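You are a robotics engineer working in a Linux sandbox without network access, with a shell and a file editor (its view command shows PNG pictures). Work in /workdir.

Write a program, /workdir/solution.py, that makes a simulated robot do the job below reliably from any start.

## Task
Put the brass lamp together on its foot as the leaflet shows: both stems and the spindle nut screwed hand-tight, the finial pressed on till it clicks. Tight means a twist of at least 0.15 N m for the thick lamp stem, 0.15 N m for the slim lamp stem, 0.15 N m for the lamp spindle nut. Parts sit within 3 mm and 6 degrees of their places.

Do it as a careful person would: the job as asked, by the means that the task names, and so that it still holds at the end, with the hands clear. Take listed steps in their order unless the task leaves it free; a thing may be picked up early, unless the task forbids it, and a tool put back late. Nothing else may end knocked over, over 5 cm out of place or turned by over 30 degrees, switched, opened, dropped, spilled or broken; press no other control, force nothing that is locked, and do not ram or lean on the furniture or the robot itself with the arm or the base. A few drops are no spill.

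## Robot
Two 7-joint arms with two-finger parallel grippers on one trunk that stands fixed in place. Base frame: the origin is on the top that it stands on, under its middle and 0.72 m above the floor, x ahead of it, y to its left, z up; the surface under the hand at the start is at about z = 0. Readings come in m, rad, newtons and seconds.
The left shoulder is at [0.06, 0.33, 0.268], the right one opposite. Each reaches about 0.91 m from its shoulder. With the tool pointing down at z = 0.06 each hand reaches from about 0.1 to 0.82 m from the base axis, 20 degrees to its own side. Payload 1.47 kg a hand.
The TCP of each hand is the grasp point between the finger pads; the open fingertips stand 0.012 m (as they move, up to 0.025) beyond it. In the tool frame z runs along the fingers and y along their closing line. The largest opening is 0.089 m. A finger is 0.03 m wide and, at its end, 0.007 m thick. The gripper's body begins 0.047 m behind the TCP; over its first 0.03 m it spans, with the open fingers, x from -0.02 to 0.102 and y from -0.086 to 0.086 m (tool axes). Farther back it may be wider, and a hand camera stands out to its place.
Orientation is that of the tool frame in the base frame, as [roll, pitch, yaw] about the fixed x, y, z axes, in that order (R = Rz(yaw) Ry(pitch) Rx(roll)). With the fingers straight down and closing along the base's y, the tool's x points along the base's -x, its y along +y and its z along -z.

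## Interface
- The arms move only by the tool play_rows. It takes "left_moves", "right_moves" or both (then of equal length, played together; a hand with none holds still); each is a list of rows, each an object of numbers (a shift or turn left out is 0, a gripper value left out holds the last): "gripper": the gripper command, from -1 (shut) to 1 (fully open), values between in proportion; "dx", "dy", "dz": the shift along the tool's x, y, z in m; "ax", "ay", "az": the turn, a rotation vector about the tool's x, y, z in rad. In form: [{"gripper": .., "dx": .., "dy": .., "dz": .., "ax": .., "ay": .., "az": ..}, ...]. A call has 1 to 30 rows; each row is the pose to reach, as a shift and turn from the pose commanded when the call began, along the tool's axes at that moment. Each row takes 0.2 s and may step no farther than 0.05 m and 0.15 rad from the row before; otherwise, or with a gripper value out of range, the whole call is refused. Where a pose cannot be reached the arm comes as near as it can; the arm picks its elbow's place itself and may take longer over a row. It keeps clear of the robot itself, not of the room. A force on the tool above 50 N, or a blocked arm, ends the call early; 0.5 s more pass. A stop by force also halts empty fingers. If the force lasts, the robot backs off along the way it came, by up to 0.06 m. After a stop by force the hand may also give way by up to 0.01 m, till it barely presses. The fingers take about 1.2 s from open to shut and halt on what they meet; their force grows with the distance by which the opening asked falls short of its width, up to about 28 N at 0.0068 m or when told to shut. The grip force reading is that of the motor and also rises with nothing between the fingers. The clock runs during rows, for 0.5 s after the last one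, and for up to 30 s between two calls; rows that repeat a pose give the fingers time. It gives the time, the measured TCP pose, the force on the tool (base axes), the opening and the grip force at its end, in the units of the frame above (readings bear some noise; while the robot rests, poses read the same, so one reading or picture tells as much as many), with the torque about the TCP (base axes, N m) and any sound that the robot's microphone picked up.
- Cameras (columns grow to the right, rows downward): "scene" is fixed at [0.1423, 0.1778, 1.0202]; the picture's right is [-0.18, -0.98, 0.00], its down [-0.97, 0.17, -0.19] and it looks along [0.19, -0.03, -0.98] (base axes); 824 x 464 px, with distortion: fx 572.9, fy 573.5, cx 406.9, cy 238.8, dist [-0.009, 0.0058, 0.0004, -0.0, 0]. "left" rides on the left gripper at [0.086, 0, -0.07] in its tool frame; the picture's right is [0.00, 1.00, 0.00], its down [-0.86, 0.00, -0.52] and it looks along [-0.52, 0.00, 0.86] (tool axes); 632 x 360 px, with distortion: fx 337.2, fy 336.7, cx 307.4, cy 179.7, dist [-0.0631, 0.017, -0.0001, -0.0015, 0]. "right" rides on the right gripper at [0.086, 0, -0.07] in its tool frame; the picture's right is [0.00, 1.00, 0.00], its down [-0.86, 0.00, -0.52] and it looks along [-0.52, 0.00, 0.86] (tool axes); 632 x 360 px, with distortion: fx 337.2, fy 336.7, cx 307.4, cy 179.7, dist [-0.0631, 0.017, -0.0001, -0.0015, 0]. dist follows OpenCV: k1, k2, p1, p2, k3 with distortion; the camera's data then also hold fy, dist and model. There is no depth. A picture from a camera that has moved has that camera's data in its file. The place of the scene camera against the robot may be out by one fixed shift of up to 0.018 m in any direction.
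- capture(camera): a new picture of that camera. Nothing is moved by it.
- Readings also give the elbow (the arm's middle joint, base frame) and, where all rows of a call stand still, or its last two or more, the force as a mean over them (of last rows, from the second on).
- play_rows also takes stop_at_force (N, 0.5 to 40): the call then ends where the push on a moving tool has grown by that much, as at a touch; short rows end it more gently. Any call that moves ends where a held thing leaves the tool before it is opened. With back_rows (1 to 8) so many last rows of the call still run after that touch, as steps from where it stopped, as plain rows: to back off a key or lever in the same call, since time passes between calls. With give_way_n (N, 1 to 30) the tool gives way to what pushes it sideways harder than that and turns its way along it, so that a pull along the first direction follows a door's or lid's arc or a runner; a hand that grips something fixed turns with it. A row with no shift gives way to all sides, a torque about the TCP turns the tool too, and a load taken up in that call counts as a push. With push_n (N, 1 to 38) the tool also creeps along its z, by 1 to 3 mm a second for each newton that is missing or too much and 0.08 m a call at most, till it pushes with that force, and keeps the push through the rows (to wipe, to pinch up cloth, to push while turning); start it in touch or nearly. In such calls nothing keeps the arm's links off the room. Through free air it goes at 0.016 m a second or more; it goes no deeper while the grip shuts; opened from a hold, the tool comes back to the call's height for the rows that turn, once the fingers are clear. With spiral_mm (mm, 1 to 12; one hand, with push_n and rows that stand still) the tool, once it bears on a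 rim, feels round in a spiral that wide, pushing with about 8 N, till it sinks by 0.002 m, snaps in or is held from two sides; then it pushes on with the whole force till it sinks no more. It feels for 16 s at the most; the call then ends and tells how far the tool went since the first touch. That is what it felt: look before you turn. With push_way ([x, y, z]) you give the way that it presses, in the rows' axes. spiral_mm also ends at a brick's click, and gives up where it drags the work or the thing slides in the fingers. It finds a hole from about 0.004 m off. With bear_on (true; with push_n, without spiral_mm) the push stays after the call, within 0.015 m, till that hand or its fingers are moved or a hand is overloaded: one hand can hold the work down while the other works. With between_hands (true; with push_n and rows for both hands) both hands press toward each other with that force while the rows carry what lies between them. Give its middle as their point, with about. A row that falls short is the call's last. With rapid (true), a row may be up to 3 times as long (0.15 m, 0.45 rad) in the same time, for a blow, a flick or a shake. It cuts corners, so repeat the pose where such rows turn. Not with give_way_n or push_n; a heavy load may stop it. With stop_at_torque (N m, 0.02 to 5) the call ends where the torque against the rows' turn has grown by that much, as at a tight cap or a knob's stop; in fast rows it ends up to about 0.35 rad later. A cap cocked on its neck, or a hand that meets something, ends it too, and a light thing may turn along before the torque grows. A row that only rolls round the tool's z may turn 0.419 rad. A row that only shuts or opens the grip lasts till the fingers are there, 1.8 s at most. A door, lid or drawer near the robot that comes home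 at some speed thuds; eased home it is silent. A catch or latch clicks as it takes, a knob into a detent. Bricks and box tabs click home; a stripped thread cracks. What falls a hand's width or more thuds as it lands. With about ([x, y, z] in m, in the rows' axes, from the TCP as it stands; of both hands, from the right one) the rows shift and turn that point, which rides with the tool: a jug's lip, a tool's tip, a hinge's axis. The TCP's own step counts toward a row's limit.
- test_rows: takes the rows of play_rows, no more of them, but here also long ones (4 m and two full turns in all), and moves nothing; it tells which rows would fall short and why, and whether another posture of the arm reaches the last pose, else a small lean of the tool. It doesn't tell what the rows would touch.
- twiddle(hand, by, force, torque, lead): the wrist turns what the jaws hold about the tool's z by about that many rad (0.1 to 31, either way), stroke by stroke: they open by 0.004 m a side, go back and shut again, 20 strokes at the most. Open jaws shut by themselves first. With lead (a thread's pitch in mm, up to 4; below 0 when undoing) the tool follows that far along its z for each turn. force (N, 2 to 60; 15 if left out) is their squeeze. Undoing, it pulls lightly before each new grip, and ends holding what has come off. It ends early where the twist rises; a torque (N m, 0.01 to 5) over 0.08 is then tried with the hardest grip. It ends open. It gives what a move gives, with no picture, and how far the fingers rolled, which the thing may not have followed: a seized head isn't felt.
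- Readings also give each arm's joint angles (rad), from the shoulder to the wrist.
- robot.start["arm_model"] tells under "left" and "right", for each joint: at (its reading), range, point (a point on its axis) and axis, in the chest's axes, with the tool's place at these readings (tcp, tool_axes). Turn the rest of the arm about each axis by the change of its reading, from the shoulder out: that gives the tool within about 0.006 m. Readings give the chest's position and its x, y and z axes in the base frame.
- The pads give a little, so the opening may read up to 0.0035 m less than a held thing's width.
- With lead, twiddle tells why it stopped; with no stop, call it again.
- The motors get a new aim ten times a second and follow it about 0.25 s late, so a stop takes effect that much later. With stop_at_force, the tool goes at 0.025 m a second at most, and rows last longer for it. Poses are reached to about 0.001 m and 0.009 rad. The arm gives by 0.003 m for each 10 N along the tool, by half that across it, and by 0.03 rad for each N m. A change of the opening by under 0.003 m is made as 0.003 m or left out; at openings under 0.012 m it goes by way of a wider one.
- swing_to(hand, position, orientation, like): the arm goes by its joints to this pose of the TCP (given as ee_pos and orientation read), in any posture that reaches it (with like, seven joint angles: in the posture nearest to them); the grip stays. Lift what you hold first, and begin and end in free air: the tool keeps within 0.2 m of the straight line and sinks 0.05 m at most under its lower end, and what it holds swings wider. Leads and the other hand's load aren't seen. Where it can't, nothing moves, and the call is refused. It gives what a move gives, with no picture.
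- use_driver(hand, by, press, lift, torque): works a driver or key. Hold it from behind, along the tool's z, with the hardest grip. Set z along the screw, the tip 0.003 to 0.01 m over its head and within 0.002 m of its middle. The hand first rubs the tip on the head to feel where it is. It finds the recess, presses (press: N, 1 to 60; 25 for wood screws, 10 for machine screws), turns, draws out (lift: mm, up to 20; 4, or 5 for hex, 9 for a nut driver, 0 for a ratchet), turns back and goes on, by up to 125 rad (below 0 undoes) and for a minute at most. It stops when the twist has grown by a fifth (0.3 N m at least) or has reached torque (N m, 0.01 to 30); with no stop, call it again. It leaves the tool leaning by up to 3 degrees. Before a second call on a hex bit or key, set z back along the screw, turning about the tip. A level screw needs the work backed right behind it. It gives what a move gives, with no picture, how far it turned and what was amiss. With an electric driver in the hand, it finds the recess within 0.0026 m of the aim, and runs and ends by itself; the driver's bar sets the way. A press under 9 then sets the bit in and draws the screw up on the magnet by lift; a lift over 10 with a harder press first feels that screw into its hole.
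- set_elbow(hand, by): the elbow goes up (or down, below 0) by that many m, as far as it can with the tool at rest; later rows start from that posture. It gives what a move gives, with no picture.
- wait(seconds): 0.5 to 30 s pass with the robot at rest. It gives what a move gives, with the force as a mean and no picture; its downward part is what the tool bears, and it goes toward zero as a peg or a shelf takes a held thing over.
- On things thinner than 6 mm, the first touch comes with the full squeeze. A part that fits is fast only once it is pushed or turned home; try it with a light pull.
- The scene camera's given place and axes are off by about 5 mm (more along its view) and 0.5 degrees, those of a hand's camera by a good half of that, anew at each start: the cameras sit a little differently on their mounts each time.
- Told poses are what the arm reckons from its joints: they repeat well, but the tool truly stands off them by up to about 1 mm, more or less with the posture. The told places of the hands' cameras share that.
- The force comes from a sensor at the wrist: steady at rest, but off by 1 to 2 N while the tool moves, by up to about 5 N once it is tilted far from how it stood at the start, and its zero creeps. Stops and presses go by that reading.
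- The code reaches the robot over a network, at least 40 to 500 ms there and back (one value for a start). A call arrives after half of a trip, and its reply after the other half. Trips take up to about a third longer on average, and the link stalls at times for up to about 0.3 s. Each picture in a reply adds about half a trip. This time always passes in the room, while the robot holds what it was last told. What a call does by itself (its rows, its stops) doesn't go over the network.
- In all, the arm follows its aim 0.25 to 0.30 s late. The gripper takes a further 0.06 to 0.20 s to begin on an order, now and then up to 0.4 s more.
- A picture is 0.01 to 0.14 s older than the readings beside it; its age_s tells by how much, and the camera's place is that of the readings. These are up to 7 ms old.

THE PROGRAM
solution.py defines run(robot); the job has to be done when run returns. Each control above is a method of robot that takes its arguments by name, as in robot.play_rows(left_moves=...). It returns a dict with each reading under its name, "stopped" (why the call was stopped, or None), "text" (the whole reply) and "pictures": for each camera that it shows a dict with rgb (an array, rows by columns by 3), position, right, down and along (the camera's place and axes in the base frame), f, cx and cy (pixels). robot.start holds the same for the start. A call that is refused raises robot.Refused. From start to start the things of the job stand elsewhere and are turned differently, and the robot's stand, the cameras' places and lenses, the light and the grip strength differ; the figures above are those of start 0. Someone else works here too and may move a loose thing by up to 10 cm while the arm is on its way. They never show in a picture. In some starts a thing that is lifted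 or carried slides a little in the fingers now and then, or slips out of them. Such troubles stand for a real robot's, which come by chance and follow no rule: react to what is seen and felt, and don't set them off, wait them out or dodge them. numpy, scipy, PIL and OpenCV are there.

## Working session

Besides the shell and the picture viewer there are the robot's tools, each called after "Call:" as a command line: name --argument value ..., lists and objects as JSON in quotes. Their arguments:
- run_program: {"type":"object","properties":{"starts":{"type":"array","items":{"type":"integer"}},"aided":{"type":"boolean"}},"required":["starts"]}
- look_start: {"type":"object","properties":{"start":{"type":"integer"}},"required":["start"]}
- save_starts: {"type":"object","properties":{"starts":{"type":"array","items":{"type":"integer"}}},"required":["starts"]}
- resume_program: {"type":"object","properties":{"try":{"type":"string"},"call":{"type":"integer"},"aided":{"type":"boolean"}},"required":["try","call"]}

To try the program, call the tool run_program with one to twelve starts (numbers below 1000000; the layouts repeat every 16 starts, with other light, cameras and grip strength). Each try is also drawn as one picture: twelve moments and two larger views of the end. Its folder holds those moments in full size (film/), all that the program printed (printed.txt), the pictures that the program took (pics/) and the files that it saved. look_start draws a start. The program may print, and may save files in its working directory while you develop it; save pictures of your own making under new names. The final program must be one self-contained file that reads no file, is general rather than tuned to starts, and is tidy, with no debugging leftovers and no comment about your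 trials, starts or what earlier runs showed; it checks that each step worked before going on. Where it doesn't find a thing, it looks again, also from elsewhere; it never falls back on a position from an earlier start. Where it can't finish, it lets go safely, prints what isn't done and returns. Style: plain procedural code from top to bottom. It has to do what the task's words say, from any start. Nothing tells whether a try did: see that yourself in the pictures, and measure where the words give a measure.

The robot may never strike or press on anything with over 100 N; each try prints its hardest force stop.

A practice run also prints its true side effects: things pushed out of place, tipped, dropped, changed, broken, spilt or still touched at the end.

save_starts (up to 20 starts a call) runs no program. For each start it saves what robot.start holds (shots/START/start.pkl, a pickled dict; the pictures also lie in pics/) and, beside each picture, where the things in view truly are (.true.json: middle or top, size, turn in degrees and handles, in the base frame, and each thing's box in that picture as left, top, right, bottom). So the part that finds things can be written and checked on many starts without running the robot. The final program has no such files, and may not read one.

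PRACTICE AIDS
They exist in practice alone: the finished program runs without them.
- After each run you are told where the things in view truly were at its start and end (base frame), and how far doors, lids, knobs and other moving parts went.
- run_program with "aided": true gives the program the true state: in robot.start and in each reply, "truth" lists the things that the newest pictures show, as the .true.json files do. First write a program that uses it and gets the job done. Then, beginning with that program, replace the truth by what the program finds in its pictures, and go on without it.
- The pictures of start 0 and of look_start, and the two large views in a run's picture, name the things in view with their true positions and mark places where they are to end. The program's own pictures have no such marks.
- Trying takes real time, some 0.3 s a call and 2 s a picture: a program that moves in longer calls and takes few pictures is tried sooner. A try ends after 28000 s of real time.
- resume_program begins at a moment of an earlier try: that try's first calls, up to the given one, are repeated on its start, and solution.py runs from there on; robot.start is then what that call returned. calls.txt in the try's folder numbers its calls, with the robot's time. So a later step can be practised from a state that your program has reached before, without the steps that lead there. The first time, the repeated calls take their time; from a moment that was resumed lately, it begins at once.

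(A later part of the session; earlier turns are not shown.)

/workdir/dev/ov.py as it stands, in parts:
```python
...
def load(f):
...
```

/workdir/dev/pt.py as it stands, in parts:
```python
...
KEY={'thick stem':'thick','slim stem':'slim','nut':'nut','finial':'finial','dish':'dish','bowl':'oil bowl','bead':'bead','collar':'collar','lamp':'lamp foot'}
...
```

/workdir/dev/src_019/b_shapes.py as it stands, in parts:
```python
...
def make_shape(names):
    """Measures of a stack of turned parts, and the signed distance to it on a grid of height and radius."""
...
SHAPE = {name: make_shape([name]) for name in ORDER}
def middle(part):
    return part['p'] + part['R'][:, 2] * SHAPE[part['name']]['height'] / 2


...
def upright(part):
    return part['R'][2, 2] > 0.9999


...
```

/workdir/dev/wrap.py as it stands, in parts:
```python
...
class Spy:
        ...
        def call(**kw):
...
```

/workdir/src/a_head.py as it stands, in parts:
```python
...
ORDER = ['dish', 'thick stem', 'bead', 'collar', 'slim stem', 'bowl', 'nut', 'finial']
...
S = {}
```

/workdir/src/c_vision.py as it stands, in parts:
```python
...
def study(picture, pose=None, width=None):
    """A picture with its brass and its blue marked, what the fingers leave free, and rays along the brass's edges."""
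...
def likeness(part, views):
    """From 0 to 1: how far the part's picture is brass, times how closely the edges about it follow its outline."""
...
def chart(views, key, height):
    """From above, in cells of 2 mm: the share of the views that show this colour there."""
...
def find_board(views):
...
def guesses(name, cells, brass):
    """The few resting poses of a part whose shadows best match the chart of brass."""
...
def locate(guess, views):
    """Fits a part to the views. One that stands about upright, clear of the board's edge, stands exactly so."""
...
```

```bash
cd /workdir; cat src/g_plan* src/h_task*
```

```text
# ---------------------------------------------------------------- choosing grips and spots

def grip_measures(name, lengthwise=False):
    length = SHAPE[name]['height']
    return np.array([length, length + 0.016, length / 2, length / 2, 0] if lengthwise else np.divide(GRIP_MM[name], 1000))


def in_tool(part, p, R):
    return dict(part, p=(part['p'] - p) @ R, R=R.T @ part['R'])


def in_room(held, p, R):
    return dict(held, p=p + R @ held['p'], R=R @ held['R'])


def top_grips(part):
    """Tool poses that take a part from above, along its axis."""
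    width, _, _, _, tips = grip_measures(part['name'])
    R = part['R'] @ about('z', np.arange(0, 360, 36 if part['name'] == 'bowl' else 10)) @ DOWN
    p = np.tile(part['p'] + part['R'][:, 2] * (tips + fingertip(width)), (len(R), 1))
    if part['name'] == 'bowl':
        # The pads bear on the rim between the spouts, set off toward the side where there is more room between them.
        p += 0.009 * R[:, :, 0] * np.tile([[1], [-1]], (5, 1))
    return p, R


def slanted_grips(part, aim, lengthwise):
    """Tool poses that take a part at any slant, as deep as the floor lets them, and how far the pads cover it."""
    width, opening, low, high, _ = grip_measures(part['name'], lengthwise)
    axis = part['R'][:, 2]
    pitches = [90] if lengthwise else np.arange(0, 73, 8) if aim == 'stand' else np.arange(30, 151, 10)
    spin, pitch, flip, aside = np.reshape(np.meshgrid(np.arange(0, 360, 5), pitches, [0, 180],
                                                      np.linspace(-0.009, 0.009, 5)), (4, -1))
    R = part['R'] @ about('z', spin) @ about('y', pitch) @ about('z', flip + 90 * lengthwise) @ DOWN
    useful = (R[:, 2, 2] < -0.4) & (np.abs(R[:, 2, 1]) < 0.65)
    R, aside = R[useful], aside[useful]
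    rise = UP - R[:, 2, 1:2] * R[:, :, 1]
    rise /= rise[:, 2:]
    p = part['p'] + axis * (low + high) / 2 + R @ [0, 0, 0.011 - fingertip(width)]
    p += aside[:, None] * np.cross(rise, R[:, :, 1])
    tips = hand_balls(width, opening)
    tips = tips[tips[:, 3] == 0]
    for _ in range(4):
        if aim == 'stand':
            p += axis * np.maximum(0.0022 - ((placed(tips, p, R) - part['p']) @ axis).min(1), 0)[:, None]
        points = placed(tips, p, R)
        height = points[..., 2] - BOARD_TOP * (over_board(points) > -0.003)
        p += rise * np.maximum(0.001 - height.min(1), 0)[:, None]
    x, _, z = np.moveaxis((part['p'] + np.outer(np.linspace(low, high, 7), axis) - p[:, None]) @ R, -1, 0)
    cover = np.minimum(0.015 - np.abs(x), fingertip(width) - z) + 0.002 * (lengthwise and part['name'] != 'finial')
    return p, R, np.clip(cover, 0, 0.006).mean(1)


def rank_grips(part, lengthwise, p, R, merit, shunned):
    """Of these grips the ones that the hand has room for and the arm can reach, the best first, with their postures."""
    width, opening = grip_measures(part['name'], lengthwise)[:2]
    others = other_parts(part['name'])
    balls = hand_balls(width, opening)
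    top = part['p'] + part['R'][:, 2] * SHAPE[part['name']]['height']
    back = -R[:, :, 2] * np.maximum(0.06, 0.05 + np.sum((p - top) * R[:, :, 2], 1))[:, None]
    hard, soft = np.min([clearance(p + way, R, balls, others) for way in (0, back / 3, back, 0.04 * UP)], 0)
    body = balls[balls[:, 3] > 0.02]
    over_part = (distance(part, placed(body, p, R)) - body[:, 3]).min(1)
    merit = merit + 150 * np.minimum(soft, 0.012) + 400 * np.minimum(soft - 0.003, 0)
    for bad in shunned:
        merit = merit - 3 * (np.einsum('nij,ij->n', R, bad) > 2.85)
    kept = np.flatnonzero((hard > 0) & (soft > -0.015) & (over_part > 0))
    if not len(kept):
        return []
    postures, good = reachable(p[kept], R[kept], others, back[kept])
    good &= reachable(p[kept] + 0.04 * UP, R[kept], others)[1]
    merit = merit[kept] - 0.05 * effort(postures) - 0.1 * np.abs(postures[:, 4])
    return [{'pose': (p[kept[k]], R[kept[k]]), 'posture': postures[k], 'merit': merit[k], 'width': width,
             'opening': opening} for k in np.argsort(-merit) if good[k]]


def free_spot(held, aim, opening, near):
    """A tool pose that sets a held part down on the board where the next grip is easy, and the posture above it."""
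    name, board = held['name'], S['board']
    others = other_parts(name)
    x, y = np.reshape(np.meshgrid(np.arange(-0.2, 0.21, 0.025), np.arange(-0.2, 0.21, 0.025)), (2, -1))
    spots = board['p'] + np.column_stack([x, y, np.full(len(x), BOARD_TOP)]) @ board['R'].T
    spread = SHAPE[name]['size' if aim == 'lay' else 'radius']
    column = spots[:, None] + np.outer([0.01, 0.05, 0.17], UP)
    room = np.min([distance(part, column).min(1) for part in others] + [over_board(spots) + 0.01], 0) - spread
    outward = np.linalg.norm((spots - shoulder(S['hand']))[:, :2], axis=1)
    usable = np.flatnonzero((room > 0.025) & (outward > 0.28) & (outward < 0.6))
    if not len(usable):
        return None
    spot, yaw = np.reshape(np.meshgrid(usable, np.arange(0, 360, 20)), (2, -1))
    # A long part is laid level; a flat one that can't be set down flat is let go aslant, and settles by itself.
    axis = held['R'][:, 2] * (-np.sign(held['R'][2, 2]) if name in FLAT_PARTS else 1)
    tilt = 0 if aim == 'stand' else max(np.arccos(-axis[2]) - 0.5, 0) if name in FLAT_PARTS else np.pi / 2
    above = np.cross(axis, np.cross(axis, [1e-6, 0, 1]))
    above /= np.linalg.norm(above)
    R = about('z', yaw) @ turn([0, tilt, 0]) @ np.array([-above, np.cross(above, axis), axis])
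    p = spots[spot] - R @ middle(held) * (1, 1, 0) - UP * (held_balls(held)[:, :3] @ R[0, 2]).min()
    back = -0.05 * R[:, :, 2]
    hard, soft = np.min([clearance(p + way, R, hand_balls(opening), others) for way in (0, back, 0.04 * UP)], 0)
    good = (hard > -0.001) & (soft > 0.008)
    if aim == 'lay' and name not in FLAT_PARTS:
        after, centre = about('z', yaw) @ about('y', 18) @ about('z', 180) @ DOWN, spots[spot] + 0.025 * UP
        good &= clearance(centre, after, hand_balls(grip_measures(name)[1]), others)[1] > 0.012
        good &= reachable(centre, after, others, -0.06 * after[:, :, 2])[1]
    kept = np.flatnonzero(good)
    if not len(kept):
        return None
    postures, good = reachable(p[kept], R[kept], others, np.tile(0.04 * UP, (len(kept), 1)))
    good &= solve_arm(S['hand'], (p + back)[kept], R[kept], postures)[1]
    merit = (40 * np.minimum(soft[kept], 0.04) + 25 * np.minimum(room[spot[kept]], 0.06)
             + 20 * np.minimum(arm_clearance(postures, others), 0.06) - 0.3 * np.abs(postures - near).max(1))
    k = np.argmax(np.where(good, merit, -np.inf))
    return {'pose': (p[kept[k]], R[kept[k]]), 'posture': postures[k]} if good[k] else None


def plan_grip(part, shunned):
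    """The grip to take a part with, and its aim: to go on the lamp, to stand the part up, or only to lay it elsewhere."""
    name = part['name']
    plans = []
    if upright(part) or name in ('dish', 'bowl'):
        plans = [dict(grip, aim='lamp' if upright(part) else 'stand')
                 for grip in rank_grips(part, False, *top_grips(part), 4, shunned)[:1]]
    for aim, lengthwise, drawback in (('stand', False, 0), ('lay', False, 1), ('lay', True, 1.5)):
        if name in ('dish', 'bowl') or any(plan['merit'] > 3.5 for plan in plans) or aim == 'lay' and upright(part):
            break
        if grip_measures(name, lengthwise)[1] > WIDEST:
            continue
        p, R, cover = slanted_grips(part, aim, lengthwise)
        firm = cover > 0.001
        merit = 700 * np.minimum(cover, 0.004) + 100 * cover - 1.5 * np.abs(R[:, 2, 1]) - 0.5 * (R[:, 2, 2] + 1) - drawback
        tried = []
        for grip in rank_grips(part, lengthwise, p[firm], R[firm], merit[firm], shunned) if firm.any() else []:
            held = in_tool(part, *grip['pose'])
            if all(held['R'][:, 2] @ axis < 0.999 for axis in tried):
                tried.append(held['R'][:, 2])
                if free_spot(held, aim, grip['opening'], grip['posture']):
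                    plans.append(dict(grip, aim=aim))
                    break
    return max(plans, key=lambda plan: plan['merit'], default=None)


# ---------------------------------------------------------------- handling the parts

def holding():
    return -0.0055 < reading('gripper_width') - S['grip']['width'] < 0.004


def let_go(back):
    set_grip(S['grip']['opening'])
    S['held'] = None
    shift(-back * tool()[1][:, 2])


def forget(name):
    S['held'] = None
    S['parts'].pop(name, None)


def held_as_seen(view):
    """The held part, fitted to a view of it: it may have slid or tipped between the pads."""
    p, R = tool()
    part = in_room(S['held'], p, R)
    views = [without(view, other_parts())]
    ways = np.array([[*R[:, 0], 0, 0, 0], [*R[:, 2], 0, 0, 0], [0, 0, 0, *R[:, 1]]])
    seen = fit(part, views, ways, [0.003, 0.0007, 0.0007])
    slid = np.linalg.norm(seen['p'] - part['p']) > 0.0015 or seen['R'][:, 2] @ part['R'][:, 2] < 0.999
    return in_tool(seen, p, R) if likeness(seen, views) > 0.4 and slid else S['held']


def take(name, shunned):
    """Picks a part up and gives the grip that holds it; None if that failed. Grips that failed are added to shunned."""
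    part = look_for(name)
    if not part:
        raise RuntimeError(f'the {name} was not found')
    grip = S['grip'] = plan_grip(part, shunned)
    if not grip:
        return forget(name)
    set_grip(grip['opening'])
    if not go(grip['posture']):
        return shunned.append(grip['pose'][1])
    views = [without(picture(), other_parts(name))]
    seen = fit(part, views, FLAT)
    if likeness(seen, views) < 0.45 or np.abs(seen['p'] - part['p']).max() > 0.01:
        return forget(name)

    start = tool()
    held = in_tool(part, *grip['pose'])
    R = seen['R'] @ held['R'].T
    p = seen['p'] - R @ held['p']
    if move(p - 0.045 * R[:, 2], R, stop_at_force=8) and move(p - 0.006 * R[:, 2], R, 0.005, stop_at_force=5):
        # The dish's hub is low, so the fingertips go down till they touch the floor of the dish.
        move(p + 0.003 * R[:, 2] * (name == 'dish'), R, 0.001, stop_at_force=3)
    if np.linalg.norm(tool()[0] - p) < 0.003:
        set_grip(grip['width'] - 0.004)
        set_grip(grip['width'] - 0.008)
        if holding():
            S['held'] = in_tool(seen, *tool())
            S['held']['p'][1] = held['p'][1]
            del S['parts'][name]
            if shift(0.04 * UP, 0.006, stop_at_force=15) and holding():
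                return grip
    shunned.append(R)
    set_grip(grip['opening'])
    forget(name)
    move(*start)
    return None


def set_down():
    """Stands or lays the held part on a free spot of the board, or else back where it was."""
    name, grip = S['held']['name'], S['grip']
    if holding():
        S['held'] = held_as_seen(picture())
        aim = 'lay' if grip['aim'] == 'lay' else 'stand'
        spot = free_spot(S['held'], aim, grip['opening'], reading('joint angles')) or grip
        if go(spot['posture']) and holding():
            p, R = spot['pose']
            move(p + 0.008 * UP, R, 0.005, stop_at_force=4)
    if holding():
        height = placed(held_balls(S['held']), *(value[None] for value in tool()))[0, :, 2].min()
        shift(-(height + 0.003) * UP, 0.001, stop_at_force=3)
    if not holding():
        return forget(name)
    part = in_room(S['held'], *tool())
    S['parts'][name] = stood(part, BOARD_TOP) if part['R'][2, 2] > 0.9 or name in FLAT_PARTS else part
    return let_go(0.05)


def grip_merit(name, stage):
    """How well a part can be gripped where it lies, once this many parts are on the lamp."""
    parts, shape = S['parts'], SHAPE['lamp']
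    S['parts'] = {key: part for key, part in parts.items() if key not in ORDER[:stage]}
    SHAPE['lamp'] = make_shape(['foot'] + ORDER[:stage])
    grip = plan_grip(parts[name], [])
    S['parts'], SHAPE['lamp'] = parts, shape
    return grip['merit'] if grip else -9


def clear_lamps_reach():
    """Moves away the parts that the hand could hardly get at once the lamp has grown beside them."""
    for stage, name in enumerate(ORDER):
        shunned = []
        for _ in range(3):
            part = look_for(name)
            near = part and np.linalg.norm((middle(part) - S['parts']['lamp']['p'])[:2]) < 0.22
            later = grip_merit(name, stage) if near else np.inf
            if later > 2 or grip_merit(name, 0) < later + 1:
                break
            if take(name, shunned):
                set_down()


# ---------------------------------------------------------------- building the lamp

def height_over_seat():
    return in_room(S['held'], *tool())['p'][2] - S['parts']['lamp']['p'][2] - SHAPE['lamp']['shoulder']


def come_beside_lamp():
    """Brings the held part upright beside the lamp's top, where the camera sees both."""
    lamp, held, shape = S['parts']['lamp'], S['held'], SHAPE['lamp']
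    yaw, side = np.reshape(np.meshgrid(np.arange(0, 360, 15), [-0.1, 0.1]), (2, -1))
    R = about('z', yaw) @ held['R'].T
    home = lamp['p'] + shape['shoulder'] * UP - R @ held['p']
    beside = home + (shape['height'] - shape['shoulder'] + 0.025) * UP + side[:, None] * R[:, :, 1]
    postures, good = reachable(home, R, other_parts(), beside - home)
    room = np.min([*clearance(beside, R, np.vstack([hand_balls(WIDEST), held_balls(held)]), other_parts()),
                   *clearance(home, R, hand_balls(WIDEST), other_parts('lamp'))], 0)
    cost = 0.2 * effort(postures) + 2 * np.maximum(np.abs(postures[:, 6]) - 1, 0) - 100 * np.minimum(room, 0.03)
    for k in [k for k in np.argsort(cost) if good[k] and room[k] > 0.005][:3]:
        if holding() and go(postures[k]):
            return holding()
    return False


def sight_lamp():
    """Measures the held part and the lamp in one view. True if both are upright and where they were thought to be."""
    view = picture()
    S['held'] = held_as_seen(view)
    views = [without(view, [in_room(S['held'], *tool())] + other_parts('lamp'))]
    lamp = fit(S['parts']['lamp'], views, FLAT[:2])
    if likeness(lamp, views) > 0.4:
        S['parts']['lamp'] = lamp
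        return S['held']['R'][2, 2] < -0.998
    lamp = find_parts(['lamp'], views).get('lamp')
    if lamp and upright(lamp):
        S['parts']['lamp'] = lamp
    return False


def seat():
    """Feels the held part onto the lamp's stud, as far as it goes by itself. True if it is there."""
    shape, R = SHAPE['lamp'], tool()[1]
    home = S['parts']['lamp']['p'] + shape['shoulder'] * UP - R @ S['held']['p']
    stud = shape['stud'] - shape['shoulder']
    rest = TRAVEL_MM.get(S['held']['name'], 0.5) / 1000 + 0.001
    if not move(home + (stud + 0.025) * UP, R):
        return False
    for offset in 0.0025 * np.array([(0, 0, 0), (1, 0, 0), (-1, 0, 0), (0, 1, 0), (0, -1, 0)]):
        if move(home + offset + (stud + 0.005) * UP, R, 0.005, stop_at_force=4):
            move(home + offset - 0.003 * UP, R, 0.001, stop_at_force=3)
        touch = height_over_seat()
        if holding() and rest < touch < stud + 0.004:
            play([{}], push_n=8, spiral_mm=4)
        if not holding():
            return False
        if height_over_seat() < rest + np.clip(touch - height_over_seat(), 0, 0.0015):
            return True
        shift((max(stud, touch) + 0.007 - height_over_seat()) * UP, 0.004)
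    shift(0.018 * UP)
    return False


def tighten():
    """Turns the part on in small steps, pressing the foot down meanwhile, till the wrist feels it hand-tight."""
    rest = reading('wrist_torque')[2]
    set_grip(0)
    twists = [0]
    for step in range(25):
        play([{'az': 0.03}], push_n=8)
        twists.append(reading('wrist_torque')[2] - rest)
        if min(twists[-2:]) > np.interp(step, [10, 20], [0.24, 0.19]):
            return True
    set_grip(S['grip']['opening'])
    return False


def screw_on():
    """Runs the seated part down its thread. True if it got tight, and not before it was home."""
    rolled = 0
    play([{'az': 0.1 * k} for k in range(1, 7)], push_n=6)
    for _ in range(6):
        ask('twiddle', hand=S['hand'], by=31, force=15, torque=0.05, lead=PITCH_MM)
        rolled += float(told('fingers rolled') or 0)
        stiff = 'rose' in told('stopped')
        if height_over_seat() < 0:
            shift(-height_over_seat() * UP)
        if stiff and tighten():
            return rolled / (2 * np.pi) * PITCH_MM > TRAVEL_MM[S['held']['name']] - 2
    return False


def press_on():
    """Presses the finial home by its cone, on which the fingers can't slide down. True if it clicked."""
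    for _ in range(3):
        if S['clicked']:
            break
        set_grip(S['grip']['opening'])
        shift((0.022 - height_over_seat()) * UP, 0.008)
        rest = reading('contact_force')
        set_grip(0)
        # Each step also gives way sideways, or the bending arm would tip the lamp.
        for _ in range(30):
            force = reading('contact_force') - rest
            if S['clicked'] or force[2] > 45 or height_over_seat() < 0.008:
                break
            shift(force * (0.00012, 0.00012, 0) - 0.001 * UP)
        for _ in range(2):
            shift((reading('contact_force') - rest) * (0.00012, 0.00012, 0.00028), 0.003)
    return S['clicked']


def put_on(name):
    """Takes a part, standing it up first if need be, and puts it on the lamp for good."""
    shunned = []
    for _ in range(16):
        grip = take(name, shunned)
        S['clicked'] = False
        if grip and grip['aim'] != 'lamp':
            set_down()
        elif grip and come_beside_lamp() and sight_lamp() and seat():
            break
        elif grip:
            set_down()
            forget(name)
    else:
        raise RuntimeError(f'the {name} could not be put on')
    home = screw_on() if name in SCREWED else press_on() if name == 'finial' else True
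    SHAPE['lamp'], before = make_shape(['foot'] + ORDER[:ORDER.index(name) + 1]), SHAPE['lamp']
    let_go(SHAPE['lamp']['height'] - before['shoulder'] + 0.02)
    if not home:
        raise RuntimeError(f'the {name} would not go home')
    S['loose'].remove(name)


def check_lamp():
    views = []
    for _ in range(3):
        views += filter(None, [look_at(middle(S['parts']['lamp']), 0.33, views)])
        lamp = fit(S['parts']['lamp'], views[-1:], FLAT[:2])
        if likeness(lamp, views[-1:]) > 0.4:
            return
    raise RuntimeError('the lamp does not look as in the leaflet')


# ---------------------------------------------------------------- the job

def withdraw():
    if S['held']:
        set_down()
    if S['board'] and not go(rest_posture(S['hand'], 0.15)):
        shift(0.1 * UP, stop_at_force=8)


def run(robot):
    S.update(robot=robot, reply=robot.start, model=robot.start['arm_model'], chest=np.array(robot.start['chest position']),
             mount=np.zeros(6), board=None, parts={}, loose=list(ORDER), held=None, grip=None, clicked=False)
    SHAPE['lamp'] = make_shape(['foot'])
    try:
        S['board'] = first_sight()
        S['hand'], idle = ('left', 'right') if S['board']['p'][1] > 0 else ('right', 'left')
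        swing(idle, rest_posture(idle, 0.07))
        survey(measure_camera())
        clear_lamps_reach()
        for name in ORDER:
            put_on(name)
        check_lamp()
        print('The lamp is together.')
    except (RuntimeError, robot.Refused) as trouble:
        print(f"Not done: {trouble}. Parts not yet on the lamp for good: {', '.join(S['loose']) or 'none'}.")
    withdraw()
```

```bash
cd /workdir; cat dev/wrap.py dev/build.sh dev/lg.sh dev/sm.sh dev/vt.py dev/ov.py; ls shots | head -50; ls runs/020_start112
```

```text
# ======== dev wrapper
import pickle, time, traceback, sys
LOG = open('log.txt', 'w')
STD=('ee_pos','orientation','contact_force','wrist_torque','gripper_width','grasp_force','joint angles','elbow','time_s','chest','joints allow','mean force','truth')
KEY={'thick stem':'thick','slim stem':'slim','nut':'nut','finial':'finial','dish':'dish','bowl':'oil bowl','bead':'bead','collar':'collar','lamp':'lamp foot'}
D = {'calls': 0, 'depth': 0, 'pics': 0, 'truth': {}}
def log(*a):
    print('  ' * D['depth'] + ' '.join(str(x) for x in a), file=LOG, flush=True)
def mm(v): return '[' + ' '.join(f'{x*1000:.1f}' for x in v) + ']'
def desc(p):
    if not p: return 'None'
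    a=p['R'][:,2]; return f"{p['name']} mid {mm(middle(p))} az {np.degrees(np.arctan2(a[1],a[0])):.0f} tilt {np.degrees(np.arccos(np.clip(a[2],-1,1))):.1f}"
def tru(name):
    t=[v for k,v in D['truth'].items() if KEY[name] in k]
    return f"truth {mm(t[0]['centre'])} tilt {t[0].get('tilt')}" if t else ''
def snap(tag):
    pickle.dump(({k:v for k,v in S.items() if k not in ('robot','reply')}, {k:v for k,v in S['reply'].items() if k!='pictures'}), open(f"S{D['calls']:03d}_{tag}.pkl",'wb'))
class Spy:
    def __init__(s, robot): s.r = robot; s.start = robot.start; s.Refused = robot.Refused
    def __getattr__(s, name):
        def call(**kw):
            D['calls'] += 1
            try: r = getattr(s.r, name)(**kw)
            except s.r.Refused as e:
                log(D['calls'], name, 'REFUSED', e); raise
            for t in r.get('truth') or []: D['truth'][t['name']] = t
            h = S.get('hand', 'left')
            if name == 'capture':
                D['pics'] += 1
                pickle.dump((r['pictures'][kw['camera']], {k:v for k,v in S['reply'].items() if k!='pictures'}, r.get('truth')), open(f"P{D['calls']:03d}.pkl",'wb'))
                log(D['calls'], 'capture', D['pics']); return r
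            if name == 'test_rows': log(D['calls'], name, r['text']); return r
            extra=[l for l in r['text'].split('\n') if not any(k in l.split(':')[0] for k in STD)]
            opt={k:v for k,v in kw.items() if k not in ('left_moves','right_moves','position','orientation','like','hand','seconds')}
            rows=kw.get(h+'_moves')
            what=f"{len(rows)}x" + ','.join(f"{k}{v*(1000 if k[0]=='d' else 1):.2g}" for k,v in rows[-1].items() if abs(v)>(3e-4 if k[0]=='d' else 0.01)) if rows else name
            if name != 'wait' or extra:
                extra=[e.replace('stopped in row ','STOP ').replace(' (left hand)','').replace('the force on the tool changed by as much as was asked','force').split('; the commanded')[0] for e in extra]
                log(D['calls'], f"t{r['time_s']:.0f}", what, *[f'{k}={v}' for k,v in opt.items()], mm(r[h+'_ee_pos']), 'F', *r[h+'_contact_force'], 'Tz', r[h+'_wrist_torque'][2], f"w{r[h+'_gripper_width']*1000:.1f}/{r[h+'_grasp_force']}", *(['q', np.round(r[h+'_joint angles'],1).tolist()] if name=='swing_to' else []), *([f'h{(in_room(S["held"], r[h+"_ee_pos"], Rotation.from_euler("xyz", r[h+"_orientation"]).as_matrix())["p"][2] - 0.009 - SHAPE["lamp"]["shoulder"])*1e3:.1f}'] if S['held'] and D['depth'] and D.get('on') else []), *extra)
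            return r
        return call
def traced(name, show=lambda r, *a: r, keep=False):
    inner = globals()[name]
    def outer(*a, **k):
        if keep: snap(name)
        if name in ('seat','take','set_down'): D['on'] = name == 'seat'
        if keep is not None: log('>', name, *[x for x in a if isinstance(x, str)])
        D['depth'] += keep is not None
        try: r = inner(*a, **k)
        finally: D['depth'] -= keep is not None
        log('<', name, show(r, *a))
        return r
    globals()[name] = outer
def gdesc(g, part=None, *a):
    if not g: return None
    p,R=g['pose']
    return f"{g['aim']} merit {g['merit']:.1f} w {g['width']*1e3:.0f} lean {np.degrees(np.arccos(min(1,-R[2,2]))):.0f} roll {np.degrees(np.arcsin(R[2,1])):.0f}" + (f" pitch {np.degrees(np.arccos(np.clip(-R[:,2]@part['R'][:,2],-1,1))):.0f} of {desc(part)}" if isinstance(part, dict) else '')
def hdesc(h): return f"base {mm(h['p'])} axis {np.round(h['R'][:,2],3)}"
traced('put_on', keep=True); traced('take', gdesc, True); traced('set_down', keep=True); traced('seat', lambda r: f'{r} gap {height_over_seat()*1e3:.1f} ' + tru(S['held']['name']), True); traced('screw_on', keep=True); traced('press_on', keep=True)
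traced('plan_grip', gdesc, None); traced('clear_lamps_reach', keep=True); traced('tighten'); traced('withdraw'); traced('sight_lamp', keep=True)
traced('measure_camera', lambda r: f"mount {mm(S['mount'])} board {mm(S['board']['p'])} {mm(S['board']['half'])}")
traced('survey', lambda r, *a: ''.join(f"\n      {desc(p)} {tru(n)}" for n, p in S['parts'].items()), True)
traced('held_as_seen', lambda r, *a: hdesc(S['held']) + ' -> ' + hdesc(r), None)
_like = likeness
def likeness(part, views):
    r = _like(part, views)
    who = sys._getframe(1).f_code.co_name
    if who in ('take', 'sight_lamp', 'held_as_seen', 'survey', 'check_lamp', 'measure_camera', '<genexpr>') and (who!='<genexpr>' or sys._getframe(2).f_code.co_name=='measure_camera'): log('  like', who, f'{r:.2f}', desc(part), tru(part['name']))
    if who in ('take', 'sight_lamp', 'held_as_seen', 'check_lamp'): pickle.dump((part, [{k: x for k, x in v.items() if k not in ('rays', 'blue')} for v in views], S['mount'], S['loose']), open(f"L{D['calls']:03d}_{who}.pkl", 'wb'))
    return r
_go = go
def go(*a):
    r = _go(*a)
    if not r: log('go FAILED'); snap('gofail'); pickle.dump(a, open(f"G{D['calls']:03d}.pkl", 'wb'))
    return r
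_run = run
def run(robot):
    t = time.process_time()
    try:
        if RESUME:
            D['calls'] = FIRST; S.update(pickle.loads(RESUME)[0]); S.update(robot=Spy(robot), reply=robot.start)
            SHAPE['lamp'] = make_shape(['foot'] + [n for n in ORDER if n not in S['loose']])
            ask('wait', seconds=0.5)
            resumed()
        else:
            _run(Spy(robot))
    except Exception:
        print(traceback.format_exc()[-1200:]); log(traceback.format_exc())
    print(f"loose {S['loose']} calls {D['calls']} pics {D['pics']} t {S['reply']['time_s']:.0f} cpu {time.process_time()-t:.0f} rss {__import__('resource').getrusage(0).ru_maxrss//1024}")
RESUME = None
#!/bin/bash
# build.sh [final | SNAPSHOT.pkl "python statements"]
cd /workdir
cat src/*.py > solution.py
[ "$1" = final ] && exit
cat dev/wrap.py >> solution.py
if [ -n "$1" ]; then
python3 - "$1" "$2" >> solution.py <<'X'
import sys,textwrap
print('RESUME =',repr(open(sys.argv[1],'rb').read()))
import os; print('FIRST =',int(os.environ.get('FIRST') or sys.argv[1].split('/')[-1][1:].split('_')[0]))
print('def resumed():'); print(textwrap.indent(sys.argv[2] or "for name in list(S['loose']): put_on(name)",'    '))
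X
fi
python3 -c "import ast;ast.parse(open('solution.py').read())"
#!/bin/bash
# lg.sh RUN [from-regex] [to-regex] : compact log
sed -n "/${2:-.}/,/${3:-NEVERMATCH}/p" /workdir/runs/$1/log.txt | grep -v -E "capture [0-9]+$|swing_to.*\]$" | sed -E 's/stop_at_force=/sf/; s/^ +//; s/ Tz -?0\.0[0-9]?//' | cut -c1-${W:-190}
#!/bin/bash
# sm.sh RUN [from] [to] : outline of a run
sed -n "/${2:-.}/,/${3:-NEVERMATCH}/p" /workdir/runs/$1/log.txt | grep -E "> put_on|< plan_grip|< take None|like (take|sight|survey|check|<gen)|< seat|< screw|< press|> survey|FAILED|REFUSED|leav|slip|thud|heard|blocked|limit|out of reach|Error" | sed -E 's/^ +//; s/< plan_grip/plan/; s/ lean.*pitch/ p/; s/ of .* mid/ /; s/ stem//; s/like //' | cut -c1-${W:-130}
import sys,pickle,time,glob
exec(open('dev/pt.py').read().split("if __name__")[0])
def views_of(o): return [study(p,(np.array(r['left_ee_pos']),Rotation.from_euler('xyz',r['left_orientation']).as_matrix()),r['left_gripper_width']) for c,p,r,t in o]
for s in [int(a) for a in sys.argv[1:]]:
    o=pickle.load(open(f'runs/014_start{s}/shots.pkl','rb')); S['mount']=np.zeros(6); SHAPE['lamp']=make_shape(['foot']); t0=time.time()
    V=views_of(o[:9]); S['board']=find_board(V[:5]); calibrate(V,[p for p in find_parts(['lamp','dish','bowl'],V[:5]).values() if over_board(p['p'])>0.02]); F=find_parts(['lamp']+ORDER,V[:5])
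    T={t['name']:t for x in o for t in x[3]}
    c=lambda n:np.array([v for k,v in T.items() if KEY[n] in k][0]['centre'])
    print(s,np.round(S['mount']*1e3,1),f'{time.time()-t0:.0f}s',' | '.join(f"{n[:4]} "+(','.join(f'{v:.1f}' for v in (middle(F[n])-c(n))*1e3)+f' {likeness(F[n],V[:5]):.2f}' if n in F else '-') for n in ['lamp']+ORDER))
# ov.py RUN CALL... : overlays of the logged likeness checks
import sys,pickle,glob
exec(''.join(open(f).read() for f in sorted(glob.glob('src/[a-g]_*.py'))))
def load(f):
    part,views,mount,loose=pickle.load(open(f,'rb')); S['mount']=mount
    SHAPE['lamp']=make_shape(['foot']+[n for n in ORDER if n not in loose])
    import os
    if os.environ.get('RE'):
        p,r,t=pickle.load(open(f.rsplit('/',1)[0]+'/P'+f.rsplit('/',1)[1][1:4]+'.pkl','rb'))
        v=study(p,(np.array(r['left_ee_pos']),Rotation.from_euler('xyz',r['left_orientation']).as_matrix()),r['left_gripper_width'])
        fr=views[0]['free']; x,y=np.int32(project(v,camera_pose(v)[0]+v['edge']@camera_pose(v)[1].T).round()).T
        v['edge']=v['edge'][fr[y.clip(0,359),x.clip(0,631)]]; v['free']=fr; views=[v]; old=part; part=fit(part,views,FLAT); print(f,np.round((part['p']-old['p'])*1e3,1),np.round(middle(part)*1e3,1))
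    for v in views:
        h,w=v['free'].shape; v['rays']=pixel_rays(v,np.stack(np.meshgrid(np.arange(w),np.arange(h)),-1))
    return part,views
def overlay(part,v,size=420):
    eye,axes=camera_pose(v); c=project(v,middle(part)); r=int(SHAPE[part['name']]['size']*1.25/np.linalg.norm(middle(part)-eye)*v['f'])+8
    k=size/(2*r); M=np.float32([[k,0,size/2-k*c[0]],[0,k,size/2-k*c[1]]])
    img=v['rgb'][...,::-1].copy(); img[~v['free']]=img[~v['free']]*0.6+np.array([40,0,40]); img=cv2.warpAffine(img,M,(size,size),flags=cv2.INTER_CUBIC)
    yy,xx=np.mgrid[:size:2,:size:2]; px=(np.stack([xx,yy],-1).reshape(-1,2)-M[:,2])/k; rays=pixel_rays(v,px)@axes.T
    g=np.concatenate([ray_gaps(part,eye,rays[i:i+20000]) for i in range(0,len(rays),20000)]).reshape(xx.shape)
    g=cv2.warpAffine(np.float32(g),np.float32([[2,0,0],[0,2,0]]),(size,size))
    cv2.drawContours(img,cv2.findContours(np.uint8(g<0),cv2.RETR_LIST,cv2.CHAIN_APPROX_NONE)[0],-1,(0,255,0),1)
    if len(v['edge']):
        for q in project(v,eye+v['edge']@axes.T): cv2.circle(img,tuple(np.int32(np.round(q*k+M[:,2]))),1,(0,0,255),-1)
    return img
if __name__=='__main__':
    out=[]
    for c in sys.argv[2:]:
        for f in sorted(glob.glob(f'runs/{sys.argv[1]}/L{int(c):03d}_*.pkl')):
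            part,views=load(f)
            for v in views[:2]:
                im=overlay(part,v); cv2.putText(im,f.split('/')[-1][:-4]+' %.2f'%likeness(part,[v]),(3,14),0,0.5,(255,255,255)); out.append(im)
    while len(out)%3: out.append(out[0]*0)
    cv2.imwrite('pics/ov.png',np.vstack([np.hstack(out[i:i+3]) for i in range(0,len(out),3)]))
0
1
10
11
12
13
14
15
2
3
4
5
6
7
8
9
P004.pkl
P007.pkl
P010.pkl
P013.pkl
P016.pkl
P019.pkl
P022.pkl
P025.pkl
P028.pkl
P031.pkl
P034.pkl
P037.pkl
P040.pkl
P043.pkl
P046.pkl
P049.pkl
calls.txt
film
film.png
log.txt
pics
printed.txt
solution.py
```

```bash
cd /workdir; cat dev/pt.py | head -40; cat > dev/mont.py <<'X'
# mont.py RUN call... : montage of captured pictures
import sys,pickle,cv2,numpy as np
out=[]
for c in sys.argv[2:]:
    p,r,t=pickle.load(open(f'runs/{sys.argv[1]}/P{int(c):03d}.pkl','rb')); im=cv2.resize(p['rgb'][...,::-1],(632,360)); cv2.putText(im,c,(3,14),0,0.5,(255,255,255)); out.append(im)
while len(out)%2: out.append(out[0]*0)
cv2.imwrite('pics/m.png',np.vstack([np.hstack(out[i:i+2]) for i in range(0,len(out),2)]))
X
python3 dev/mont.py 020_start112 4 7 10 13; cat runs/020_start112/log.txt | cut -c1-160 | head -30
```

```text
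import sys,pickle,time,glob,json
exec(''.join(open(f).read() for f in sorted(glob.glob('src/[a-g]_*.py'))))
r=pickle.load(open('shots/0/start.pkl','rb'))
S.update(model=r['arm_model'],chest=np.array(r['chest position']),hand='left',reply=r,held=None,mount=np.zeros(6))
SHAPE['lamp']=make_shape(['foot'])
KEY={'thick stem':'thick','slim stem':'slim','nut':'nut','finial':'finial','dish':'dish','bowl':'oil bowl','bead':'bead','collar':'collar','lamp':'lamp foot'}
def desc(p):
    a=p['R'][:,2]; return f"{np.round(middle(p)*1000).astype(int)} az {np.degrees(np.arctan2(a[1],a[0])):.0f} tilt {np.degrees(np.arccos(np.clip(a[2],-1,1))):.0f}"
def pdesc(part,g):
    p,R=g['pose']; return f"pitch {np.degrees(np.arccos(-R[:,2]@part['R'][:,2])):.0f} lean {np.degrees(np.arccos(min(1,-R[2,2]))):.0f} roll {np.degrees(np.arcsin(R[2,1])):.0f} cam {'up' if R[2,0]>0 else 'dn'} merit {g['merit']:.1f} w {g['width']*1e3:.0f}"
def simulate(parts,fy,tag=''):
    S['board']={'p':np.array([0.342,fy,0]),'R':np.eye(3),'half':np.array([0.17,0.215])}
    S['parts']=dict(parts); S['parts']['lamp']={'name':'lamp','p':np.array([0.302,fy,0.009]),'R':np.eye(3)}
    for i,n in enumerate(ORDER):
        SHAPE['lamp']=make_shape(['foot']+ORDER[:i]); out=f'{tag} {n[:5]:5s} {desc(S["parts"][n])}'; t=time.time(); odd=False
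        for k in range(4):
            part=S['parts'][n]; g=plan_grip(part,[])
            if not g: out+=' NO PLAN'; odd=True; break
            if g['aim']=='lamp': odd|=g['merit']<5; out+=f" | top {g['merit']:.1f}"; break
            held=in_tool(part,*g['pose']); sp=free_spot(held,g['aim'],g['opening'],g['posture']); new=in_room(held,*sp['pose'])
            if g['aim']=='stand' or n in FLAT_PARTS: new=stood(new,0.009)
            odd|=g['merit']<3.5 or g['aim']=='lay'
            S['parts'][n]=new; out+=f" | {g['aim']} {pdesc(part,g)} -> {np.round(new['p'][:2]*1000).astype(int)}"
        if odd or '-v' in sys.argv: print(out,f'{time.time()-t:.0f}s',flush=True)
        del S['parts'][n]
def fitted(s):
    try: return pickle.load(open(f'pics/parts{s}.pkl','rb'))
    except FileNotFoundError: pass
    o=pickle.load(open(f'runs/014_start{s}/shots.pkl','rb')); S['mount']=np.zeros(6); SHAPE['lamp']=make_shape(['foot'])
    V=[study(p,(np.array(r['left_ee_pos']),Rotation.from_euler('xyz',r['left_orientation']).as_matrix()),r['left_gripper_width']) for c,p,r,t in o[:9]]
    S['board']=find_board(V[:5]); calibrate(V,list(find_parts(['lamp','dish'],V[:5]).values())); F=find_parts(['lamp']+ORDER,V[:5])
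    T={t['name']:t for x in o for t in x[3]}
    c=lambda n:np.array([v for k,v in T.items() if KEY[n] in k][0]['centre'])
    if np.linalg.norm(middle(F['nut'])-c('nut'))>0.02: F['nut'],F['finial']=dict(F['finial'],name='nut'),dict(F['nut'],name='finial')
    for n in ('thick stem','slim stem','nut','finial'):
        F[n]=locate(F[n],V); F[n]['p'][2]+=c(n)[2]-middle(F[n])[2]
    pickle.dump(F,open(f'pics/parts{s}.pkl','wb')); return F
if __name__=='__main__':
    for s in [int(a) for a in sys.argv[1:] if a[0]!='-']:
        F=fitted(s); F['bead']=stood(F['bead'],0.009) if F['bead']['R'][2,2]<0 else F['bead']; simulate(F,round((F['lamp']['p'][1]-0.025)/0.05)*0.05+0.025,s)
1 t3 swing_to [431.2 473.9 300.5] F 0.0 0.1 0.1 Tz 0.0 w88.7/0.1 q [-1.2, -0.4, 0.7, 2.1, 0.2, 1.3, 2.6]
> measure_camera
  2 t6 swing_to [462.4 293.8 313.7] F 0.1 0.1 -0.1 Tz 0.0 w88.7/0.0 q [0.1, -0.4, 0.0, 2.3, -0.1, 1.1, 0.6]
  4 capture 1
  5 t10 swing_to [462.5 59.7 313.9] F 0.2 0.0 -0.2 Tz 0.0 w88.7/0.1 q [0.6, -0.2, 0.0, 2.1, -0.1, 1.0, 0.3]
  7 capture 2
  8 t13 swing_to [299.3 32.1 314.3] F 0.1 -0.1 0.2 Tz -0.01 w88.7/0.0 q [0.9, -0.5, 0.0, 2.4, 0.1, 1.1, -0.2]
  10 capture 3
  11 t17 swing_to [300.5 320.6 313.8] F 0.0 -0.2 0.1 Tz 0.01 w88.7/0.0 q [0.3, -0.9, -0.0, 2.5, -0.3, 1.5, 1.4]
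  13 capture 4
  14 t22 swing_to [486.3 370.8 313.2] F -0.1 -0.1 0.0 Tz 0.0 w88.7/0.0 q [-0.1, -0.4, 0.0, 2.2, -0.1, 1.0, 0.3]
  16 capture 5
  17 t26 swing_to [491.5 -3.6 313.7] F 0.1 -0.1 0.1 Tz 0.0 w88.7/0.1 q [0.5, 0.0, 0.1, 1.8, -0.1, 1.0, 0.4]
  19 capture 6
  20 t29 swing_to [229.5 -34.1 313.8] F 0.1 -0.1 0.1 Tz -0.01 w88.7/0.1 q [1.1, -0.5, 0.0, 2.3, -0.0, 1.0, 0.1]
  22 capture 7
  23 t33 swing_to [265.4 463.0 289.9] F 0.2 0.0 0.1 Tz 0.0 w88.7/0.1 q [-0.6, -0.8, -0.0, 2.5, -0.0, 1.4, 0.5]
  25 capture 8
  26 t39 swing_to [403.4 249.1 313.9] F -0.1 0.0 0.2 Tz 0.0 w88.7/0.0 q [0.3, -0.6, 0.0, 2.4, -0.2, 1.2, 0.7]
  28 capture 9
  29 t42 swing_to [402.6 114.9 313.6] F 0.2 -0.1 0.0 Tz 0.0 w88.7/0.1 q [0.6, -0.5, 0.0, 2.3, -0.1, 1.0, 0.3]
  31 capture 10
  32 t45 swing_to [309.8 87.6 313.8] F -0.1 -0.1 0.3 Tz -0.01 w88.7/0.1 q [0.7, -0.7, 0.0, 2.4, 0.1, 1.1, -0.4]
  34 capture 11
  35 t50 swing_to [309.8 276.4 313.4] F -0.3 0.1 0.0 Tz 0.0 w88.7/0.1 q [0.4, -0.8, 0.0, 2.5, -0.3, 1.5, 1.5]
  37 capture 12
  38 t55 swing_to [454.0 318.9 313.5] F -0.2 -0.2 -0.1 Tz 0.01 w88.7/0.1 q [0.1, -0.5, 0.0, 2.3, -0.1, 1.1, 0.5]
  40 capture 13
  41 t58 swing_to [453.1 42.3 314.1] F 0.0 0.1 0.3 Tz 0.0 w88.7/0.0 q [0.6, -0.2, 0.0, 2.1, -0.1, 1.0, 0.4]
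  43 capture 14
```

View /workdir/pics/m.png

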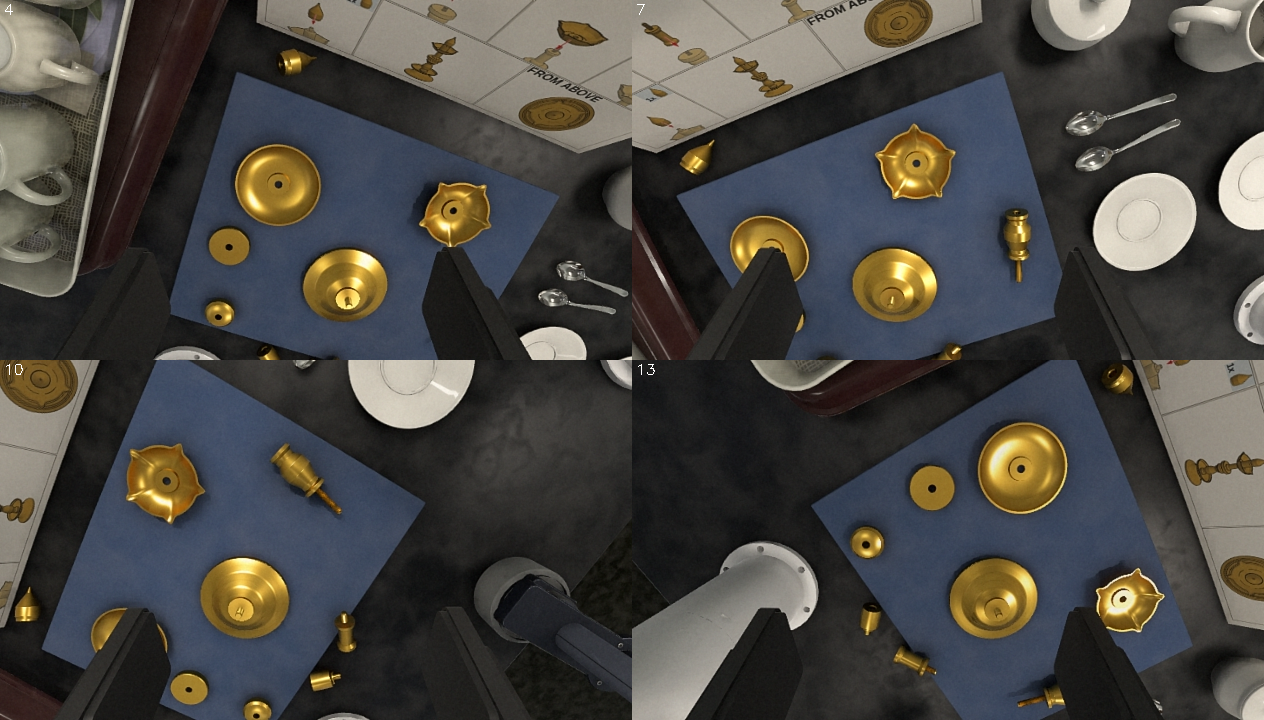

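```bash
cd /workdir; cat > dev/vb.py <<'X'
import sys,pickle,time,glob,re
exec(open('dev/pt.py').read().split("def simulate")[0])
def pic(run,c):
    p,r,t=pickle.load(open(f'runs/{run}/P{int(c):03d}.pkl','rb'))
    return study(p,(np.array(r['left_ee_pos']),Rotation.from_euler('xyz',r['left_orientation']).as_matrix()),r['left_gripper_width']),t
def calls(run): return sorted(int(f.split('/')[-1][1:-4]) for f in glob.glob(f'runs/{run}/P*.pkl'))
def truth(ts):
    T={t['name']:t for x in ts for t in x or []}
    return {n:np.array([v for k,v in T.items() if KEY[n] in k][0]['centre']) for n in KEY if any(KEY[n] in k for k in T)}
def restore(f):
    s,r=pickle.load(open(f,'rb')); S.update(s); S['reply']=r; SHAPE['lamp']=make_shape(['foot']+[n for n in ORDER if n not in S['loose']])
X
cat > dev/v1.py <<'X'
exec(open('dev/vb.py').read())
for run in sys.argv[1:]:
    V,T=zip(*[pic(run,c) for c in calls(run)[:4]]); V=list(V); T=truth(T); S['mount']=np.zeros(6); S['board']=find_board(V)
    cells, brass = chart(V, 'brass', 0.02)
    print(run)
    for n in ['lamp','dish','bowl']:
        g=guesses(n,cells,brass); f=[locate(x,V) for x in g]
        print('  ',n,[(np.round((middle(x)-T[n])*1e3).astype(int).tolist(),round(likeness(x,V),2),upright(x)) for x in f])
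X
python3 dev/v1.py 020_start112 020_start126 020_start113 020_start115; grep -h "measure_camera mount" runs/020_*/log.txt
```

```text
020_start112
   lamp [([100, 134, 0], np.float64(0.29), np.True_), ([-2, 9, -1], np.float64(0.39), np.True_)]
   dish [([-2, 6, 0], np.float64(0.49), np.True_), ([36, -214, 0], np.float64(0.22), np.True_)]
   bowl [([-3, 5, 0], np.float64(0.51), np.True_), ([-46, 206, 0], np.float64(0.43), np.True_)]
020_start126
   lamp [([-5, 6, -1], np.float64(0.42), np.True_), ([163, 142, -1], np.float64(0.2), np.True_)]
   dish [([-3, 5, 0], np.float64(0.55), np.True_), ([-93, -317, 0], np.float64(0.23), np.True_)]
   bowl [([-4, 2, 0], np.float64(0.55), np.True_), ([66, 322, 0], np.float64(0.52), np.True_)]
020_start113
   lamp [([-1, 2, -1], np.float64(0.88), np.True_), ([117, 148, -1], np.float64(0.31), np.True_)]
   dish [([-2, 0, 0], np.float64(0.65), np.True_), ([48, -226, 0], np.float64(0.17), np.True_)]
   bowl [([1, 2, 0], np.float64(0.61), np.True_), ([-38, 234, 0], np.float64(0.43), np.True_)]
020_start115
   lamp [([-4, -2, -1], np.float64(0.48), np.True_), ([186, 158, 6], np.float64(0.46), np.False_)]
   dish [([-2, 0, 0], np.float64(0.5), np.True_), ([-14, -330, 0], np.float64(0.32), np.True_)]
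   bowl [([-3, 4, 0], np.float64(0.58), np.True_), ([1, 328, 0], np.float64(0.58), np.True_)]
< measure_camera mount [0.5 -4.5 -2.8 -2.5 0.6 -0.1] board [341.0 175.0 0.0] [170.0 216.0]
< measure_camera mount [-0.3 -4.7 4.4 -1.8 0.1 0.2] board [340.0 175.0 0.0] [171.0 214.0]
< measure_camera mount [1.8 -4.6 5.0 -1.3 -1.6 -0.3] board [341.0 224.0 0.0] [170.0 217.0]
< measure_camera mount [0.4 -0.8 -3.7 -1.4 2.1 -1.7] board [344.0 225.0 0.0] [169.0 216.0]
< measure_camera mount [1.9 -3.4 3.9 -0.9 -0.3 -0.5] board [341.0 226.0 0.0] [170.0 215.0]
< measure_camera mount [-0.3 -4.8 -1.2 -1.7 1.8 -0.0] board [342.0 226.0 0.0] [169.0 215.0]
< measure_camera mount [-1.7 3.9 3.6 -0.4 0.6 -1.2] board [343.0 326.0 0.0] [170.0 215.0]
< measure_camera mount [-1.2 -3.7 2.1 -1.5 0.3 -0.8] board [342.0 223.0 0.0] [169.0 214.0]
< measure_camera mount [-1.3 -1.4 0.7 0.0 -0.1 0.5] board [342.0 225.0 0.0] [169.0 214.0]
< measure_camera mount [-0.5 1.1 0.1 0.3 -1.1 -0.4] board [342.0 325.0 0.0] [171.0 216.0]
```

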